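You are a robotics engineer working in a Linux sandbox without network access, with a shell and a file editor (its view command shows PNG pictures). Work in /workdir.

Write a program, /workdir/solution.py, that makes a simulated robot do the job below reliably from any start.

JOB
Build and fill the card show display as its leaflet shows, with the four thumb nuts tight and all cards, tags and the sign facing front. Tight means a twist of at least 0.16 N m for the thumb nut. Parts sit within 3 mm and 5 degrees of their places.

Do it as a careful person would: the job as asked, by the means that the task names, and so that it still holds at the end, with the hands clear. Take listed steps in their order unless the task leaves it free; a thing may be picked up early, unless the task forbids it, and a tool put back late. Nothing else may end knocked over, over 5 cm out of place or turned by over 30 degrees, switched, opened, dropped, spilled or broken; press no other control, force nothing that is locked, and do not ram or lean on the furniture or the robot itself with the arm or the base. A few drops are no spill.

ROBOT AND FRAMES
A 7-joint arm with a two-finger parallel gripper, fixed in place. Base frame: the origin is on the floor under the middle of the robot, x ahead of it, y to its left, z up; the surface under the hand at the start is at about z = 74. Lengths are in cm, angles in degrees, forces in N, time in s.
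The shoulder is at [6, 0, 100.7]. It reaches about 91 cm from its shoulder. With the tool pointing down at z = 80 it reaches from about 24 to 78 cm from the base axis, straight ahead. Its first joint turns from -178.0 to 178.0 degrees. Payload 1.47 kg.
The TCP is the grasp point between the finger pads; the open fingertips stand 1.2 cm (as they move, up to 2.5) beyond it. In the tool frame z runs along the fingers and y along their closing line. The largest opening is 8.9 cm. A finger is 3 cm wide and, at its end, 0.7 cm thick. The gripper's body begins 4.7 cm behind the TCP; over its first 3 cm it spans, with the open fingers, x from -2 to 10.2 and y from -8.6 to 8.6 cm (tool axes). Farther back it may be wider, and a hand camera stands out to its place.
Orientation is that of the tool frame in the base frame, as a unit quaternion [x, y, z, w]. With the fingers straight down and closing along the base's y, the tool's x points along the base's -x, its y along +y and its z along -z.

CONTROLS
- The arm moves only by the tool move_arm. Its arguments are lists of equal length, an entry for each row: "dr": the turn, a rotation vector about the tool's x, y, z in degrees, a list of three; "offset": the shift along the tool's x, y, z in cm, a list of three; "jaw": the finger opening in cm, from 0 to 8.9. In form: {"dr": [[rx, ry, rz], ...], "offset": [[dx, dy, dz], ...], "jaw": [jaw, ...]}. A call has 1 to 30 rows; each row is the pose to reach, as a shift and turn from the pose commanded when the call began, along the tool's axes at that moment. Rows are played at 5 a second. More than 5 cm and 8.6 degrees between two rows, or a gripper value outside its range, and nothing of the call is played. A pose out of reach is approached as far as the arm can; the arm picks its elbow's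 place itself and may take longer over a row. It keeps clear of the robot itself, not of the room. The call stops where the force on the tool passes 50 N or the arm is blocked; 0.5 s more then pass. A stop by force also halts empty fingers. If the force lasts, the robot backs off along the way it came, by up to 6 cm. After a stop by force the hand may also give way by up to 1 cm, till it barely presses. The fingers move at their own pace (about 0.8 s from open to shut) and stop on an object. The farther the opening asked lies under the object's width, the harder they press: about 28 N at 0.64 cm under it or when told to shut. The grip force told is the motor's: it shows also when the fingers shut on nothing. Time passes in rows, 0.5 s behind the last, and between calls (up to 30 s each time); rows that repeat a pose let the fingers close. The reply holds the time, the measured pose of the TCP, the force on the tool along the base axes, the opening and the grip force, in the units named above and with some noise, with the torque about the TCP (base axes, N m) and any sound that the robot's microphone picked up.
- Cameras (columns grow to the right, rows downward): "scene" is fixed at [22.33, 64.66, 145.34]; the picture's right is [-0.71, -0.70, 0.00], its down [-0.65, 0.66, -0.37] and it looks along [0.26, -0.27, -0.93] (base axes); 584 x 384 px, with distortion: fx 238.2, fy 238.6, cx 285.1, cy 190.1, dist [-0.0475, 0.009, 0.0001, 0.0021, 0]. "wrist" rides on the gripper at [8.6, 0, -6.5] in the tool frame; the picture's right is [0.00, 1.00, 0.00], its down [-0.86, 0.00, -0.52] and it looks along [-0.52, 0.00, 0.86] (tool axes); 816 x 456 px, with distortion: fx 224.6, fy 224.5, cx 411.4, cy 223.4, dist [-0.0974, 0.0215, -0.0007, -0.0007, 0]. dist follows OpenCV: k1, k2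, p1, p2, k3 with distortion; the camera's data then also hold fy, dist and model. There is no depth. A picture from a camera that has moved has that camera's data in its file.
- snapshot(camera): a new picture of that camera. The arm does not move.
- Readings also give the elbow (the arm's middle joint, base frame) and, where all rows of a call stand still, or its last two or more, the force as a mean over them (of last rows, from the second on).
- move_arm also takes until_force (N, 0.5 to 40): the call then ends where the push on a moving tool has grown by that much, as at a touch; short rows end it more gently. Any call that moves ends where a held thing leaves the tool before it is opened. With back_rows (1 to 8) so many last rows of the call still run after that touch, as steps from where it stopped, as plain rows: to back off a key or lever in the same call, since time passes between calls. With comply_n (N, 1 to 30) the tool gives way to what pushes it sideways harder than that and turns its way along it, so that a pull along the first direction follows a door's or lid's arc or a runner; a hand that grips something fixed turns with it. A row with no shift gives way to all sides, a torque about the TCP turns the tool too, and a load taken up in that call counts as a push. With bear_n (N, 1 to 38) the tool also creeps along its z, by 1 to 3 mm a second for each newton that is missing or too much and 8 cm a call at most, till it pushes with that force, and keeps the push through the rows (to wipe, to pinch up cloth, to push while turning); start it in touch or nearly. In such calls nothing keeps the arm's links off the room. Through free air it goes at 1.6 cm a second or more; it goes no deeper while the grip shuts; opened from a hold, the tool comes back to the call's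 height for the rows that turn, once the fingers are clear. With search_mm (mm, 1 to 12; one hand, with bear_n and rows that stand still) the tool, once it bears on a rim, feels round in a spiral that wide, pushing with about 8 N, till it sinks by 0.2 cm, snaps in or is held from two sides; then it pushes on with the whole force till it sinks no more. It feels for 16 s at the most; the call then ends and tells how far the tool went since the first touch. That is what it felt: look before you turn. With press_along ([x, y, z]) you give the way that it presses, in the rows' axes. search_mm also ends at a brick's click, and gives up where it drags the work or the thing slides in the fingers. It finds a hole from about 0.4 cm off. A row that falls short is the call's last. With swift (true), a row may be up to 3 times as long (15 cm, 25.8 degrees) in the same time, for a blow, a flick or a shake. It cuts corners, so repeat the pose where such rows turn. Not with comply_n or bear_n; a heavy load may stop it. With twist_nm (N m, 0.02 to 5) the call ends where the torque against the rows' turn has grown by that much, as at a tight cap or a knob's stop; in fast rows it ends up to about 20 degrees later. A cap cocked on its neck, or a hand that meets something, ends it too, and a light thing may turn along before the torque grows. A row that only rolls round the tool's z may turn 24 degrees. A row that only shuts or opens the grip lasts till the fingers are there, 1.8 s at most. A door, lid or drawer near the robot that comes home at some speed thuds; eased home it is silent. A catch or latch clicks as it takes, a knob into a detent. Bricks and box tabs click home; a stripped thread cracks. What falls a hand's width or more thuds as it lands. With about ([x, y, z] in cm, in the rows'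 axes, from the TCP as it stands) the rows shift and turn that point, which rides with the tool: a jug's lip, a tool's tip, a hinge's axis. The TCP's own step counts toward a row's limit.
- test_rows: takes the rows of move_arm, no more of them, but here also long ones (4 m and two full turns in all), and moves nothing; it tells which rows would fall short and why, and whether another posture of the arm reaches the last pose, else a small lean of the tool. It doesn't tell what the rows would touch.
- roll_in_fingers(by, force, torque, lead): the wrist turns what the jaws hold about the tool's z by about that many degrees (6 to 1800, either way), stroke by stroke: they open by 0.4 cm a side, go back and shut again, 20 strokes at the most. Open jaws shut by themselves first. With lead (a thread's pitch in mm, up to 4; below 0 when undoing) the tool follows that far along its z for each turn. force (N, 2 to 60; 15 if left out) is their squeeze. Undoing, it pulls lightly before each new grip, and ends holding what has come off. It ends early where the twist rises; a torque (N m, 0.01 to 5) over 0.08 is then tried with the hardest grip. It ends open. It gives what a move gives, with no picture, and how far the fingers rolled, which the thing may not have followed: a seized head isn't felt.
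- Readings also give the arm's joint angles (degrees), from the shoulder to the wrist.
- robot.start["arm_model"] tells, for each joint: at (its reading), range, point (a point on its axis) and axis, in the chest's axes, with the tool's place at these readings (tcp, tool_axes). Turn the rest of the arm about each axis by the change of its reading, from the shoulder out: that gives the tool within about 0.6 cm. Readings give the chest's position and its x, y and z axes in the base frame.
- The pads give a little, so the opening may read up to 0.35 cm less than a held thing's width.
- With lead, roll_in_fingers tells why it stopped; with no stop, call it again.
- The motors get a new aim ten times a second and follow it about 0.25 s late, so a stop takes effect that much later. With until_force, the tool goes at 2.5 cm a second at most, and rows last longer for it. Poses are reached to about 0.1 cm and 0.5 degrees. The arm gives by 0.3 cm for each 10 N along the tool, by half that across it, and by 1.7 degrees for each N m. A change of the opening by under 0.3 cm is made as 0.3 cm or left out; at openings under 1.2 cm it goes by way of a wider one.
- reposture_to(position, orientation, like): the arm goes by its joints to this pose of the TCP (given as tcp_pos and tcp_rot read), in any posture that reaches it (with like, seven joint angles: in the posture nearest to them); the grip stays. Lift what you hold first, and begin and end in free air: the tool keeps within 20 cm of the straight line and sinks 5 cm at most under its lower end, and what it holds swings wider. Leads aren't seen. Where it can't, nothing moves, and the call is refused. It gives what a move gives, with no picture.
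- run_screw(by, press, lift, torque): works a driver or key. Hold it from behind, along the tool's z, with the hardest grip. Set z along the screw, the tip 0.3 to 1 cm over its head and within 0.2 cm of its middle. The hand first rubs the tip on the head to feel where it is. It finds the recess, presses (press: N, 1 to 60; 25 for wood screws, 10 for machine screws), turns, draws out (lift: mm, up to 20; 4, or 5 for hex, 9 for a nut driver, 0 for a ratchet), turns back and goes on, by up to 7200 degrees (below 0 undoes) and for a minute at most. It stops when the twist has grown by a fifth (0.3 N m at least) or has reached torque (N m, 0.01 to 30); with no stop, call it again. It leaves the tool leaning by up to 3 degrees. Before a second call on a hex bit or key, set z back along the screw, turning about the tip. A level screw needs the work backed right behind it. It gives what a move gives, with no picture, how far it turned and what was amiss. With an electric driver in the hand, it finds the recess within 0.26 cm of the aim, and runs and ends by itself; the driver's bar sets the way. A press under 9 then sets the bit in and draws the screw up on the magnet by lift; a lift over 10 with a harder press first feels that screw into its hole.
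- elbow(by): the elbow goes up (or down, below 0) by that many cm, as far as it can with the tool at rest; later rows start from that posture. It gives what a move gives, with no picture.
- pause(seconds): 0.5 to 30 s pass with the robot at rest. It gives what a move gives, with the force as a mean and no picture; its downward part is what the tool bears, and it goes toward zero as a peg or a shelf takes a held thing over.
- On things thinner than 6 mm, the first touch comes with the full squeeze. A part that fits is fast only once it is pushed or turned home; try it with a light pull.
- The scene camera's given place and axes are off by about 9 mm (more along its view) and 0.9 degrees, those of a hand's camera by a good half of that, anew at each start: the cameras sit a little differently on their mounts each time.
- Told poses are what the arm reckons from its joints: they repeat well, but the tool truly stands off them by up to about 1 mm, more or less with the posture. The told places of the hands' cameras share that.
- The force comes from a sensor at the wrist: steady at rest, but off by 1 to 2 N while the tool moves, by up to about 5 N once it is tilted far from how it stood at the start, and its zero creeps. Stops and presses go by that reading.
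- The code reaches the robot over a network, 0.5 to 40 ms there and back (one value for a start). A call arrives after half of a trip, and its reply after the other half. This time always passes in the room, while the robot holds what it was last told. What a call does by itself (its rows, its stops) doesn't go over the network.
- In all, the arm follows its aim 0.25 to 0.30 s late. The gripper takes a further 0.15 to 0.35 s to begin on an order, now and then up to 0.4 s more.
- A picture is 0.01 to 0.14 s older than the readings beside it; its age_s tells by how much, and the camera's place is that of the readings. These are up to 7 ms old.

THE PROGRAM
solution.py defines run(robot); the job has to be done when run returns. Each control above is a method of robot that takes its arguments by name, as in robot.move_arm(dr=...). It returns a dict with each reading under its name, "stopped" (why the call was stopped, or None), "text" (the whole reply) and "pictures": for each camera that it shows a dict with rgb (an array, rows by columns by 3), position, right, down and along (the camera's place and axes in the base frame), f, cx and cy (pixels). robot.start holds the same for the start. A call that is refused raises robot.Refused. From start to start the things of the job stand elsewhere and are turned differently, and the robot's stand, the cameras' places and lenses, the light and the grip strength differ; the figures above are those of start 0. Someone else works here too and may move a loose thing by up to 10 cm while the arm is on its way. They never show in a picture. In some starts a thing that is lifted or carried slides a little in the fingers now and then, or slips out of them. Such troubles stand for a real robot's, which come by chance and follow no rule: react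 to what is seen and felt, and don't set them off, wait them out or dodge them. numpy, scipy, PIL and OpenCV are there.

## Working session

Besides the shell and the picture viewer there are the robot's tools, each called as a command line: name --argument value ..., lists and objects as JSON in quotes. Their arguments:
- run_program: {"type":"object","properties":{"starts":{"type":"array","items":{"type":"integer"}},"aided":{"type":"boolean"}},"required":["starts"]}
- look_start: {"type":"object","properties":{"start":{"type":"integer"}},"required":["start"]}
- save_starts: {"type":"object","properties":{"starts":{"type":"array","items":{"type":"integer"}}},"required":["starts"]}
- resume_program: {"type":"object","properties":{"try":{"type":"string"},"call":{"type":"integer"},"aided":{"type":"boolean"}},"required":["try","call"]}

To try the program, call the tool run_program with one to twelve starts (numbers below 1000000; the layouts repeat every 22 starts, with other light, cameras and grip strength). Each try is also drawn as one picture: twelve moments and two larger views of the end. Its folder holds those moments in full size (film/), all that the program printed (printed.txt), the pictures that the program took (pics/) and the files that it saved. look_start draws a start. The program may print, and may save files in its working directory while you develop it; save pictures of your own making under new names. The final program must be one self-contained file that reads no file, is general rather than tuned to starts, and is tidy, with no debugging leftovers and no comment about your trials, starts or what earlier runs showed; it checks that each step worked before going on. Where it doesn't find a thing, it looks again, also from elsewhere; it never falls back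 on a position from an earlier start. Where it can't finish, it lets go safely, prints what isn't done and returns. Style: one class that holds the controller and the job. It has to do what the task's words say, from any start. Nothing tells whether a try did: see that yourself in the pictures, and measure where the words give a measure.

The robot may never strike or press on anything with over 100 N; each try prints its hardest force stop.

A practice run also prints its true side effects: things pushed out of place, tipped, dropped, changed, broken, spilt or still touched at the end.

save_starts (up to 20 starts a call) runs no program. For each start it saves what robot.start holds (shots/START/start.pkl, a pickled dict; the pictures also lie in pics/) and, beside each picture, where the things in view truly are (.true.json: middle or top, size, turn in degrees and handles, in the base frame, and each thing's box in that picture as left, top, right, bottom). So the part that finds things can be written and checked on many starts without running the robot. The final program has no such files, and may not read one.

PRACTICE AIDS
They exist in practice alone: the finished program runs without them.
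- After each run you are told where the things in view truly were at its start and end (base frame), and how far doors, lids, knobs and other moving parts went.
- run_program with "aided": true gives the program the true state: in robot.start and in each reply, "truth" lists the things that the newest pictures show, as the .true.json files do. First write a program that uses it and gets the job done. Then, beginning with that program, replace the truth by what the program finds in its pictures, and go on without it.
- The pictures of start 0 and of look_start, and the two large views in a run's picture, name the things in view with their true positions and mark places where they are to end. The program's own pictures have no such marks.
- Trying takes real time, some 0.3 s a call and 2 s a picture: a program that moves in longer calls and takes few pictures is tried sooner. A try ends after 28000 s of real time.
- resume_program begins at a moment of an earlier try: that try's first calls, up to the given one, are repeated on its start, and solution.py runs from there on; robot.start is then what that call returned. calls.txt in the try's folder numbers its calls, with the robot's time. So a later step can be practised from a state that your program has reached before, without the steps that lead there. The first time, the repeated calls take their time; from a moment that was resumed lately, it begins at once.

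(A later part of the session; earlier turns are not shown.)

```bash
cd /workdir && wc -l src/* dev/* && cat src/10_head* src/20_shapes*
```

```text
      147 src/10_head.py
      182 src/20_shapes.py
      232 src/30_motion.py
      228 src/40_vision.py
      241 src/50_find.py
      393 src/60_hand.py
       27 dev/ba.py
       66 dev/base.py
        5 dev/build.sh
       38 dev/cam.py
        3 dev/cl.sh
       45 dev/debug.py
        1 dev/delta0.npy
       15 dev/drops.py
       11 dev/ed.py
       14 dev/h2.py
       28 dev/h3.py
       14 dev/h4.py
       26 dev/h5.py
  2396287 dev/hov.pkl
       26 dev/hov.py
        8 dev/leaf.py
        3 dev/lg.sh
       15 dev/m1.py
       31 dev/m2.py
       18 dev/m3.py
       12 dev/m4.py
     1423 dev/main.py
       90 dev/meas.py
        6 dev/mont.py
       57 dev/off.py
       15 dev/overview.py
      408 dev/overview.txt
       11 dev/overview2.py
       22 dev/plan.py
        7 dev/r1.py
       21 dev/r2.py
        3 dev/sum.sh
       11 dev/t.py
       28 dev/x1.py
       26 dev/x2.py
  2400244 total
"""Builds and fills the card show display as its leaflet shows.

Lengths are in cm, angles in degrees, poses are 4 x 4 matrices. Every part is a small model of
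edges and boxes. Its origin is the middle of its foot, x runs along it, z is up, and its front
faces -y. The models are fitted to pictures of the hand camera, both where the parts stand and
while they are held, so each part is aimed at its seat from what one picture shows of the two.
"""
import itertools
from types import SimpleNamespace

import cv2
import numpy as np
from numpy.linalg import inv, norm
from scipy import fft
from scipy.optimize import linear_sum_assignment
from scipy.spatial.transform import Rotation

X, Y, Z = np.eye(3)

OPEN = 8.9
TABLE = 74.0
SURVEY_HEIGHT = 110.0
ARM_SPAN = 64.0
TRAY_TOP = 0.9
LEAFLET_LEAN = 28.5
PLINTH_TOP = 2.2
RIM_ASIDE = 0.7
NUT_START = 0.5
NUT_TWIST = 0.22
UPRIGHT = {"side": 1.5, "card": 1.3, "tag": 3.0, "sign": 3.0}
GRIP_HEIGHT = {"tag": 1.7, "sign": 1.5}
ENTRY = {"side": 1.4, "rail": 3.2, "nut": 1.0, "card": 1.6, "tag": 1.0, "sign": 1.0}
TAPS = sorted(itertools.product((0.0, 0.12, -0.12, 0.24, -0.24), (0.0, 0.1, -0.1, 0.2, -0.2)),
              key=lambda tap: np.hypot(tap[0] / 0.121, tap[1] / 0.1))
HOLDER_DEPTH = {"side": 1.2, "card": 1.6, "tag": 1.2, "sign": 1.2}

SIZES = {
    "plinth": (30.0, 20.0, 2.2), "side": (9.0, 1.2, 7.6), "rail": (28.4, 2.8, 2.2),
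    "nut": (2.5, 2.5, 1.5), "card": (8.0, 0.6, 13.6), "tag": (3.4, 0.3, 4.2),
    "sign": (11.0, 0.3, 3.0),
}
STATIONS = ("plinth", "card tray", "kit tray")
STUDS = ((-3.0, 3.6), (3.0, 7.6))
STUD_LENGTH = 3.2
STUD_SPAN = 12.8
CARD_HOLDERS = [(-6.2, -11.5 + 4.6 * i) for i in range(6)]
TAG_HOLDERS = [(5.8, -11.5 + 6.0 * i) for i in range(3)]
SIGN_HOLDER = (5.6, 8.5)
SIDE_HOLDERS = [(-2.0, -7.0), (-2.0, 7.0)]
COLOURS = {
    "red card": (190, 35, 40), "blue card": (35, 65, 160), "yellow card": (210, 185, 35),
    "green card": (40, 130, 60), "purple card": (105, 45, 150), "orange card": (210, 105, 35),
    "teal tag": (50, 165, 150), "pink tag": (225, 115, 165), "white tag": (200, 200, 195),
}

# The leaflet's steps: the part, its kind, what carries it, and its x and y there.
STEPS = (
    ("left side", "side", "plinth", -STUD_SPAN, 4.2),
    ("right side", "side", "plinth", STUD_SPAN, 4.2),
    ("lower rail", "rail", "plinth", 0.0, 1.2),
    ("lower left nut", "nut", "lower rail", -STUD_SPAN, 0.0),
    ("lower right nut", "nut", "lower rail", STUD_SPAN, 0.0),
    ("upper rail", "rail", "plinth", 0.0, 7.2),
    ("upper left nut", "nut", "upper rail", -STUD_SPAN, 0.0),
    ("upper right nut", "nut", "upper rail", STUD_SPAN, 0.0),
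    ("teal tag", "tag", "upper rail", 0.0, 0.0),
    ("pink tag", "tag", "lower rail", 0.0, 0.0),
    ("white tag", "tag", "plinth", 0.0, -4.5),
    ("sign", "sign", "plinth", 0.0, -8.2),
    ("blue card", "card", "plinth", 6.5, -4.5),
    ("red card", "card", "plinth", -6.5, -4.5),
    ("green card", "card", "lower rail", 6.5, 0.0),
    ("yellow card", "card", "lower rail", -6.5, 0.0),
    ("orange card", "card", "upper rail", 6.5, 0.0),
    ("purple card", "card", "upper rail", -6.5, 0.0),
)


class DisplayBuilder:
    """The controller and the job. A step that can't go on raises RuntimeError."""

    def __init__(self, robot):
        self.robot = robot
        self.now = robot.start
        self.jaw = OPEN
        self.table = TABLE
        self.shapes = self.make_shapes()
        self.things = []
        self.named = {}
        self.held = None
        self.lost = None
        self.grip = None
        self.mount_error = np.eye(4)
        self.read_arm(robot.start)
        self.aim = self.tool()
        self.mount = inv(self.tool()) @ self.make_view(robot.start["pictures"]["wrist"]).told

    # ------------------------------------------------------------------ poses

    @staticmethod
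    def pose(x=0.0, y=0.0, z=0.0, yaw=0.0, pitch=0.0, roll=0.0):
        matrix = np.eye(4)
        matrix[:3, :3] = Rotation.from_euler("ZYX", [yaw, pitch, roll], degrees=True).as_matrix()
        matrix[:3, 3] = x, y, z
        return matrix

    @staticmethod
    def twists(steps):
        """Poses for rows of a shift and a rotation vector."""
        steps = np.asarray(steps, float)
        matrices = np.tile(np.eye(4), steps.shape[:-1] + (1, 1))
        matrices[..., :3, :3] = Rotation.from_rotvec(steps[..., 3:], degrees=True).as_matrix()
        matrices[..., :3, 3] = steps[..., :3]
        return matrices

    @staticmethod
    def between(start, goal):
        """The shift and the rotation vector from one pose to another, in the first one's axes."""
        step = inv(start) @ goal
        return np.r_[step[:3, 3], Rotation.from_matrix(step[:3, :3]).as_rotvec(degrees=True)]

    @staticmethod
    def carry(pose, points):
        return points @ pose[:3, :3].T + pose[:3, 3]

    @staticmethod
    def shifted(pose, shift):
        moved = pose.copy()
        moved[:3, 3] += shift
        return moved

    @staticmethod
    def wrap(angle):
        return (angle + 180.0) % 360.0 - 180.0

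    @staticmethod
    def yaw_of(pose):
        return np.degrees(np.arctan2(pose[1, 0], pose[0, 0]))

    def hand(self, point, heading, tilt=0.0):
        """A tool pose that points down, the camera facing heading; tilt lifts the camera."""
        return self.pose(*point, heading, tilt) @ self.pose(pitch=180.0)

    @staticmethod
    def heading_of(tool):
        return np.degrees(np.arctan2(-tool[0, 1], tool[1, 1]))

    # ------------------------------------------------------------------ models
    # An edge sample is a row of: point, direction, the normals of its two faces, the widths of
    # these faces, and 1 where the first face is known to be the brighter side.

    @staticmethod
    def line(start, end, first, second, widths, bright=0.0):
        start, end = np.array(start, float), np.array(end, float)
        length = norm(end - start)
        count = int(np.clip(length / 0.3, 1, 8 + length))
        along = 0.5 + ((np.arange(count) + 0.5) / count - 0.5) * max(0.3, 1.0 - 0.2 / length)
        rest = np.r_[(end - start) / length, first, second, widths, bright]
        return np.c_[start + along[:, None] * (end - start), np.tile(rest, (count, 1))]

    def box_edges(self, low, high):
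        corners, size, axes = np.array([low, high], float), np.subtract(high, low), np.eye(3)
        edges = []
        for along, a, b in itertools.product(range(3), (0, 1), (0, 1)):
            i, j = (along + 1) % 3, (along + 2) % 3
            ends = corners.copy()
            ends[:, i], ends[:, j] = corners[a, i], corners[b, j]
            edges.append(self.line(*ends, axes[i] * (2 * a - 1), axes[j] * (2 * b - 1),
                                   (size[j], size[i])))
        return np.vstack(edges)

    def slot_edges(self, x, y, z, length, width):
        middle, edges = np.array([x, y, z]), []
        for along, across in ((length * X / 2, width * Y / 2), (width * Y / 2, length * X / 2)):
            for side in (across, -across):
                edges.append(self.line(middle + side - along, middle + side + along, Z,
                                       -side / norm(side), (9.0, 9.0), 1.0))
        return np.vstack(edges)

    @staticmethod
    def ring_edges(x, z, radius, count, up=1.0, hole=False):
        angles = np.linspace(0.0, 2 * np.pi, count, endpoint=False)
        out = np.c_[np.cos(angles), np.sin(angles), np.zeros(count)]
        return np.c_[out * radius + [x, 0.0, z], np.cross(Z, out), np.tile(up * Z, (count, 1)),
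                     -out if hole else out,
                     np.tile([9.0, 9.0, 1.0] if hole else [radius, 1.5, 0.0], (count, 1))]

    def side_edges(self):
        outline = [(-4.5, 0.0), (-4.5, 3.6), (1.5, 3.6), (1.5, 7.6), (4.5, 7.6), (4.5, 0.0)]
        corners = np.array([(x, 0.0, z) for x, z in outline])
        runs = np.roll(corners, -1, axis=0) - corners
        lengths = norm(runs, axis=1)
        normals = np.cross(runs, Y) / lengths[:, None]
        edges = []
        for i, corner in enumerate(corners):
            for face in (Y, -Y):
                edges.append(self.line(corner + 0.6 * face, corner + runs[i] + 0.6 * face,
                                       normals[i], face, (1.2, 3.0)))
            if i != 2:
                edges.append(self.line(corner - 0.6 * Y, corner + 0.6 * Y, normals[i],
                                       normals[i - 1], (lengths[i], lengths[i - 1])))
        return np.vstack(edges)

    def make_shapes(self):
        """Each kind's edges, solid boxes and round posts (x, y, z, height, radius)."""
        def block(size, x=0.0, y=0.0, z=0.0):
            return (x - size[0] / 2, y - size[1] / 2, z), (x + size[0] / 2, y + size[1] / 2, z + size[2])

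        def shape(boxes, more=(), posts=(), outline=None):
            edges = [self.box_edges(*box) for box in boxes] if outline is None else [outline]
            return SimpleNamespace(edges=np.vstack(edges + list(more)), posts=np.reshape(posts, (-1, 5)),
                                   boxes=np.array(boxes, float))

        def row(y):
            return [self.slot_edges(x, y, 2.2, length, width)
                    for x, length, width in ((-6.5, 8.14, 0.74), (0.0, 3.54, 0.42), (6.5, 8.14, 0.74))]

        shapes = {kind: shape([block(SIZES[kind])]) for kind in ("card", "tag", "sign")}
        shapes["plinth"] = shape(
            [block(SIZES["plinth"])],
            row(-4.5) + [self.slot_edges(0.0, -8.2, 2.2, 11.14, 0.42)]
            + [self.slot_edges(x, 4.2, 2.2, 1.3, 9.1) for x in (-STUD_SPAN, STUD_SPAN)])
        shapes["rail"] = shape(
            [block(SIZES["rail"])],
            row(0.0) + [self.ring_edges(x, 2.2, 0.37, 12, hole=True) for x in (-STUD_SPAN, STUD_SPAN)])
        shapes["side"] = shape(
            [block((9.0, 1.2, 3.6)), block((3.0, 1.2, 7.6), 3.0)]
            + [block((0.5, 0.5, STUD_LENGTH), x, z=z) for x, z in STUDS],
            posts=[(x, 0.0, z, STUD_LENGTH, 0.29) for x, z in STUDS], outline=self.side_edges())
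        shapes["nut"] = shape(
            [block((1.8, 1.8, 1.5))],
            [self.ring_edges(0.0, 0.0, 1.25, 28, up=-1.0), self.ring_edges(0.0, 1.5, 0.3, 14, hole=True)],
            posts=[(0.0, 0.0, 0.0, 1.5, 1.25)], outline=self.ring_edges(0.0, 1.5, 1.25, 28))
        board = block((24.0, 30.0, TRAY_TOP))
        shapes["kit tray"] = shape(
            [board] + [block((2.8, 10.6, 1.2), x, y, TRAY_TOP) for x, y in SIDE_HOLDERS])
        shapes["card tray"] = shape(
            [board, block((10.0, 27.0, 1.6), -6.2, 0.0, TRAY_TOP),
             block((12.4, 1.9, 1.2), *SIGN_HOLDER, TRAY_TOP)]
            + [block((5.0, 1.9, 1.2), x, y, TRAY_TOP) for x, y in TAG_HOLDERS],
            [self.slot_edges(x, y, TRAY_TOP + 1.6, 8.2, 0.8) for x, y in CARD_HOLDERS])
        shapes["leaflet"] = shape([block((42.4, 0.1, 30.0))])
        return shapes

    @staticmethod
    def fingertip(opening):
        """How far the fingertips stand beyond the TCP; the fingers swing on 5.5 cm links."""
        return np.sqrt(5.5 ** 2 - (opening / 2 - 0.9) ** 2) - 3.0

    def hand_boxes(self, opening):
        """The fingers, the gripper's body, the wrist and, last, the camera, in the tool's axes."""
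        tip, half = self.fingertip(opening), opening / 2
        boxes = []
        for wide, thick, back, front in ((1.55, 0.75, 1.9, 0.0), (1.55, 1.1, 3.8, 1.9),
                                         (1.9, 2.1, 5.2, 3.6), (1.9, 3.5, 7.0, 5.0)):
            boxes.append(((-wide, half, tip - back), (wide, half + thick, tip - front)))
            boxes.append(((-wide, -half - thick, tip - back), (wide, -half, tip - front)))
        return np.array(boxes + [((-3.9, -5.6, -15.0), (3.9, 5.6, -6.9)),
                                 ((-4.8, -4.8, -29.0), (4.8, 4.8, -15.0)),
                                 ((4.0, -2.8, -11.0), (10.6, 2.8, -4.7))])

    def new_thing(self, kind, pose, name=None):
        return SimpleNamespace(kind=kind, shape=self.shapes[kind], pose=pose, name=name,
                               carrier=None, members=(), slots=[])

    def probe(self, thing):
        """A stand-in for a thing, to try poses with."""
        return SimpleNamespace(**{**vars(thing), "members": (thing, *thing.members)})

    def carried(self, thing):
        """All that a thing carries, directly or not."""
        parts = [t for t in self.standing() if t.carrier is thing]
        return parts + [other for part in parts for other in self.carried(part)]

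    def group(self, thing, parts):
        """A thing and some parts that stand square on it, as one rigid thing."""
        whole, edges, boxes, posts = self.new_thing(thing.kind, thing.pose), [], [], []
        whole.members = [thing] + parts
        for member in whole.members:
            pose, shape = inv(thing.pose) @ member.pose, member.shape
            turned = (shape.edges[:, 3:12].reshape(-1, 3, 3) @ pose[:3, :3].T).reshape(-1, 9)
            edges.append(np.c_[self.carry(pose, shape.edges[:, :3]), turned, shape.edges[:, 12:]])
            boxes.append(np.sort(self.carry(pose, shape.boxes), axis=1))
            posts.append(np.c_[self.carry(pose, shape.posts[:, :3]), shape.posts[:, 3:]])
        whole.shape = SimpleNamespace(edges=np.vstack(edges), boxes=np.vstack(boxes), posts=np.vstack(posts))
        return whole

    def relocate(self, thing, pose):
        """Gives a thing a new pose; what it carries goes along."""
        for part in self.carried(thing):
            part.pose = pose @ inv(thing.pose) @ part.pose
        thing.pose = pose

    def add_thing(self, thing, name=None):
        self.things.append(thing)
        if name:
            thing.name = name
            self.named[name] = thing
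        return thing

    def standing(self, *but):
        """The things that are neither in the hand nor lost."""
        return [t for t in self.things if all(t is not other for other in (self.held, self.lost, *but))]

    def solids(self, placed):
        """Middles, axes and half sizes of the boxes of some (boxes, pose) pairs."""
        middles = np.vstack([self.carry(pose, boxes.mean(1)) for boxes, pose in placed])
        axes = np.vstack([np.tile(pose[:3, :3], (len(boxes), 1, 1)) for boxes, pose in placed])
        halves = np.vstack([(boxes[:, 1] - boxes[:, 0]) / 2 for boxes, _ in placed])
        return middles, axes, halves

    def clearance(self, tools, opening, load=None, but=()):
        """The least gap between the hand with its load (boxes, grip) and the known things."""
        slab = np.array([((-150.0, -150.0, -9.0), (150.0, 150.0, 0.0))])
        world = [(t.shape.boxes, t.pose) for t in self.standing(*but)]
        middle, axes, half = self.solids(world + [(slab, self.pose(z=self.table))])
        own = self.solids([(self.hand_boxes(opening), np.eye(4))] + ([load] if load else []))
        gaps = []
        for tool in tools:
            own_axes = tool[:3, :3] @ own[1]
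            apart = middle[None] - self.carry(tool, own[0])[:, None]
            cosines = np.abs(np.einsum("aki,bkj->abij", own_axes, axes))
            first = (np.abs(np.einsum("aki,abk->abi", own_axes, apart)) - own[2][:, None]
                     - np.einsum("abij,bj->abi", cosines, half))
            second = (np.abs(np.einsum("bkj,abk->abj", axes, apart)) - half[None]
                      - np.einsum("abij,ai->abj", cosines, own[2]))
            gaps.append(np.maximum(first.max(2), second.max(2)).min())
        return np.array(gaps)
```

```bash
cd /workdir && cat src/30_motion*
```

```text
    # ------------------------------------------------------------------ the arm

    def read_arm(self, start):
        model, chest = start["arm_model"], np.eye(4)
        chest[:3, :3], chest[:3, 3] = np.transpose(start["chest axes"]), start["chest position"]
        self.rest_angles = np.array(model["at"], float)
        self.joint_points = self.carry(chest, np.array(model["point"], float))
        self.joint_axes = np.array(model["axis"], float) @ chest[:3, :3].T
        self.joint_axes /= norm(self.joint_axes, axis=1)[:, None]
        tool = self.pose(*model["tcp"])
        tool[:3, :3] = Rotation.from_matrix(np.transpose(model["tool_axes"])).as_matrix()
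        self.rest_tool = chest @ tool
        self.shoulder = self.joint_points[1]
        wrist = self.carry(inv(self.rest_tool), self.joint_points[5])
        self.wrist_back, self.wrist_aside = -wrist[2], norm(wrist[:2])

    def forward(self, angles):
        """The tool's pose at these joint angles, and its change per radian of each joint."""
        turns = Rotation.from_rotvec(self.joint_axes * (angles - self.rest_angles)[:, None],
                                     degrees=True).as_matrix()
        chain, points, axes = np.eye(4), [], []
        for turn, point, axis in zip(turns, self.joint_points, self.joint_axes):
            points.append(self.carry(chain, point))
            axes.append(chain[:3, :3] @ axis)
            link = np.eye(4)
            link[:3, :3], link[:3, 3] = turn, point - turn @ point
            chain = chain @ link
        tool, axes = chain @ self.rest_tool, np.array(axes)
        return tool, np.vstack([np.cross(axes, tool[:3, 3] - np.array(points)).T, 30.0 * axes.T])

    def posture(self, tool):
        """Joint angles for a tool pose with the elbow up, or None."""
        if self.stretch(tool) > ARM_SPAN:
            return None
        angles = np.array([self.bearing(tool), 12.0, 0.0, 105.0, 0.0, 80.0, self.wrist_roll(tool)])
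        ease = np.array([1.0, 1.0, 0.05, 1.0, 1.0, 1.0, 1.0])
        for _ in range(60):
            reached, slopes = self.forward(angles)
            turn = Rotation.from_matrix(tool[:3, :3] @ reached[:3, :3].T).as_rotvec()
            miss = np.r_[tool[:3, 3] - reached[:3, 3], 30.0 * turn]
            if norm(miss) < 0.05:
                return self.wrap(angles)
            slopes = slopes * ease
            step = np.degrees(ease * (slopes.T @ np.linalg.solve(slopes @ slopes.T + np.eye(6), miss)))
            angles = angles + step * min(1.0, 15.0 / np.abs(step).max())
            angles[3] = np.clip(angles[3], 30.0, 165.0)
        return None

    def stretch(self, tool):
        """How far the wrist is from the shoulder at a tool pose."""
        x, y, z = (self.shoulder - tool[:3, 3]) @ tool[:3, :3]
        return np.hypot(np.hypot(x, y) - self.wrist_aside, z + self.wrist_back)

    def bearing(self, pose):
        x, y = pose[:2, 3] - self.shoulder[:2]
        return np.degrees(np.arctan2(y, x))

    def distance(self, pose):
        return norm(pose[:2, 3] - self.shoulder[:2])

    def around(self, bearing, distance, height):
        angle = np.radians(bearing)
        return np.r_[self.shoulder[:2] + distance * np.array([np.cos(angle), np.sin(angle)]), height]

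    def wrist_roll(self, tool):
        """About what the last joint reads at a tool pose; it is 0 with the camera facing in."""
        return self.wrap(self.bearing(tool) - self.heading_of(tool) - 180.0)

    def within_reach(self, tool, span=ARM_SPAN - 0.5):
        """The pose, drawn in toward the robot as far as the arm needs."""
        inward = -(self.around(self.bearing(tool), 1.0, 0.0) - self.around(0.0, 0.0, 0.0))
        while self.stretch(tool) > span and self.distance(tool) > 25.0:
            tool = self.shifted(tool, 0.25 * inward)
        return tool

    # ------------------------------------------------------------------ motion

    def tool(self):
        pose = self.pose(*self.now["tcp_pos"])
        pose[:3, :3] = Rotation.from_quat(self.now["tcp_rot"]).as_matrix()
        return pose

    def opening(self):
        return self.now["gripper_width"]

    def call(self, control, **arguments):
        try:
            reply = getattr(self.robot, control)(**arguments)
        except self.robot.Refused as refusal:
            raise RuntimeError(f"{control} was refused: {refusal}") from refusal
        if "tcp_pos" in reply:
            self.now = reply
        if control not in ("move_arm", "pause", "snapshot"):
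            self.aim = self.tool()
        return reply

    def rows(self, steps, **options):
        """Plays rows of a shift and a turn; tells whether something stopped them.

        The joints stick a little, so the commanded pose (aim) is reckoned from the rows and only
        drawn part of the way toward each reading.
        """
        steps = np.asarray(steps, float)
        reply = self.call("move_arm", offset=steps[:, :3].tolist(), dr=steps[:, 3:].tolist(),
                          jaw=[float(self.jaw)] * len(steps), **options)
        self.aim = self.aim @ self.twists(steps[-1])
        lag = self.between(self.aim, self.tool())
        lost = reply["stopped"] or norm(lag[:3]) > 0.25 or norm(lag[3:]) > 1.0
        self.aim = self.aim @ self.twists(lag * (1.0 if lost else 0.35))
        if self.held is not None and (self.opening() < SIZES[self.held.kind][1] / 2
                                      or "left the tool" in (reply["stopped"] or "")):
            self.held.pose, self.lost, self.held = self.tool() @ self.grip, self.held, None
            raise RuntimeError("it slipped out of the fingers")
        return bool(reply["stopped"])

    def follow(self, way, **options):
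        """Moves through closely spaced poses; tells whether something stopped the arm."""
        way = list(way) + [way[-1]]
        while way:
            start, steps = self.aim, []
            while way and len(steps) < 30:
                step = self.between(start, way[0])
                last = steps[-1] if steps else np.zeros(6)
                if steps and norm(step[3:]) > 150.0:
                    break
                excess = max(norm((step - last)[:3]) / 4.5, norm((step - last)[3:]) / 8.2)
                if excess > 1.0:
                    step = last + (step - last) / np.ceil(excess)
                else:
                    way.pop(0)
                steps.append(step)
            if self.rows(steps, **options):
                return True
            if way and norm(self.between(self.tool(), start @ self.twists(steps[-1]))[:3]) > 5.0:
                return True
        return False

    def straight(self, start, goal, pace=2.0):
        step = self.between(start, goal)
        count = int(np.ceil(max(norm(step[:3]) / pace, norm(step[3:]) / 6.0, 1.0)))
        return list(start @ self.twists(np.outer(np.arange(1, count + 1) / count, step)))

    def move(self, goal, pace=2.0, **options):
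        return self.follow(self.straight(self.aim, goal, pace), **options)

    def home_in(self, goal, shift=0.07, turn=0.35):
        """Moves a short way through free air, till the tool reads close to its goal."""
        for _ in range(4):
            miss = self.between(self.tool(), goal)
            if norm(miss[:3]) < shift and norm(miss[3:]) < turn:
                return
            if self.move(goal):
                raise RuntimeError("the hand met something")
        if norm(self.between(self.tool(), goal)[:3]) > 0.4:
            raise RuntimeError("the arm doesn't reach its goal")

    def slide(self, shift, pace, **options):
        return self.move(self.shifted(self.aim, shift), pace, **options)

    def set_jaw(self, opening):
        self.jaw = opening
        self.rows(np.zeros((2, 6)))

    def load(self):
        return None if self.held is None else (self.held.shape.boxes, self.grip)

    def arc(self, start, goal, turn):
        """Poses round the robot from start to goal while the heading changes by turn."""
        ends = np.array([[self.bearing(p), self.distance(p), p[2, 3]] for p in (start, goal)])
        heading = self.heading_of(start)
        lean = self.pose(yaw=-heading) @ self.shifted(start, -start[:3, 3])
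        last_lean = self.pose(yaw=-heading - turn) @ self.shifted(goal, -goal[:3, 3])
        tip = self.between(lean, last_lean)
        length = norm((ends[1] - ends[0]) * [np.radians(ends[:, 1].max()), 1.0, 1.0])
        count = int(np.ceil(max(length / 3.0, (abs(turn) + norm(tip)) / 7.0, 1.0)))
        return [self.pose(*self.around(*(ends[0] + part * (ends[1] - ends[0]))), heading + part * turn)
                @ lean @ self.twists(part * tip) for part in np.arange(1, count + 1) / count]

    def route(self, goal):
        """The simplest way to goal that keeps the hand and its load clear of the known things."""
        start, angles = self.aim, self.posture(goal)
        if angles is None:
            raise RuntimeError("a place is out of reach")
        rolls = [joint + self.wrap(self.wrist_roll(tool) - joint)
                 for tool, joint in ((start, self.now["joint angles"][6]), (goal, angles[6]))]
        turn = self.bearing(goal) - self.bearing(start) - (rolls[1] - rolls[0])
        opening = max(self.jaw, self.opening())
        end_gaps = self.clearance([start, goal], opening, self.load())
        options = itertools.product((0.0, 4.0, 9.0, 14.0, 20.0, 26.0), *[(0.0, 7.0, -7.0, 14.0, -14.0)] * 2)
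        best = None
        for rise, *asides in sorted(options, key=lambda o: o[0] + 1.5 * (abs(o[1]) + abs(o[2]))):
            height = max(start[2, 3], goal[2, 3]) + rise
            if height > 122.0 and rise:
                continue
            first, last = [self.shifted(tool, aside * self.pose(yaw=self.heading_of(tool))[:3, 0])
                           for tool, aside in zip((start, goal), asides)]
            stops = [start, first] + [self.shifted(p, (height - p[2, 3]) * Z) for p in (first, last)]
            stops = [start] + [self.within_reach(p, ARM_SPAN) for p in stops[1:] + [last]] + [goal]
            way = []
            for leg, (a, b) in enumerate(zip(stops, stops[1:])):
                if leg == 2:
                    way += self.arc(a, b, turn)
                elif norm(a - b) > 0.01:
                    way += self.straight(a, b, 2.5) + [b] * (leg < 2)
            way = [self.within_reach(p, ARM_SPAN) for p in way]
            points = np.array([p[:3, 3] for p in way])
            wanted = np.minimum.reduce([np.full(len(way), 2.0)] + [
                gap - 0.15 + 0.1 * norm(points - tool[:3, 3], axis=1)
                for gap, tool in zip(end_gaps, (start, goal))])
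            gaps = self.clearance(way, opening, self.load())
            lack = (wanted - gaps).max()
            if lack <= 0.0:
                return way
            if gaps.min() > min(0.5, end_gaps.min() - 0.15) and (best is None or lack < best[0]):
                best = lack, way
        if best is None:
            raise RuntimeError("no free way to the next place")
        return best[1]

    def travel(self, goal):
        if self.follow(self.route(goal)):
            raise RuntimeError("the arm was stopped on its way")
        self.home_in(goal, 0.25, 1.0)

    def unwind(self, bearing):
        """Puts the arm in its plain elbow-up posture, high above the table."""
        start = self.tool()
        self.move(self.within_reach(self.shifted(start, max(0.0, SURVEY_HEIGHT - start[2, 3]) * Z)), 3.0)
        goal = self.hand(self.around(bearing, 50.0, SURVEY_HEIGHT), bearing + 180.0, 20.0)
        self.call("reposture_to", position=goal[:3, 3].tolist(), like=self.posture(goal).tolist(),
                  orientation=Rotation.from_matrix(goal[:3, :3]).as_quat().tolist())
```

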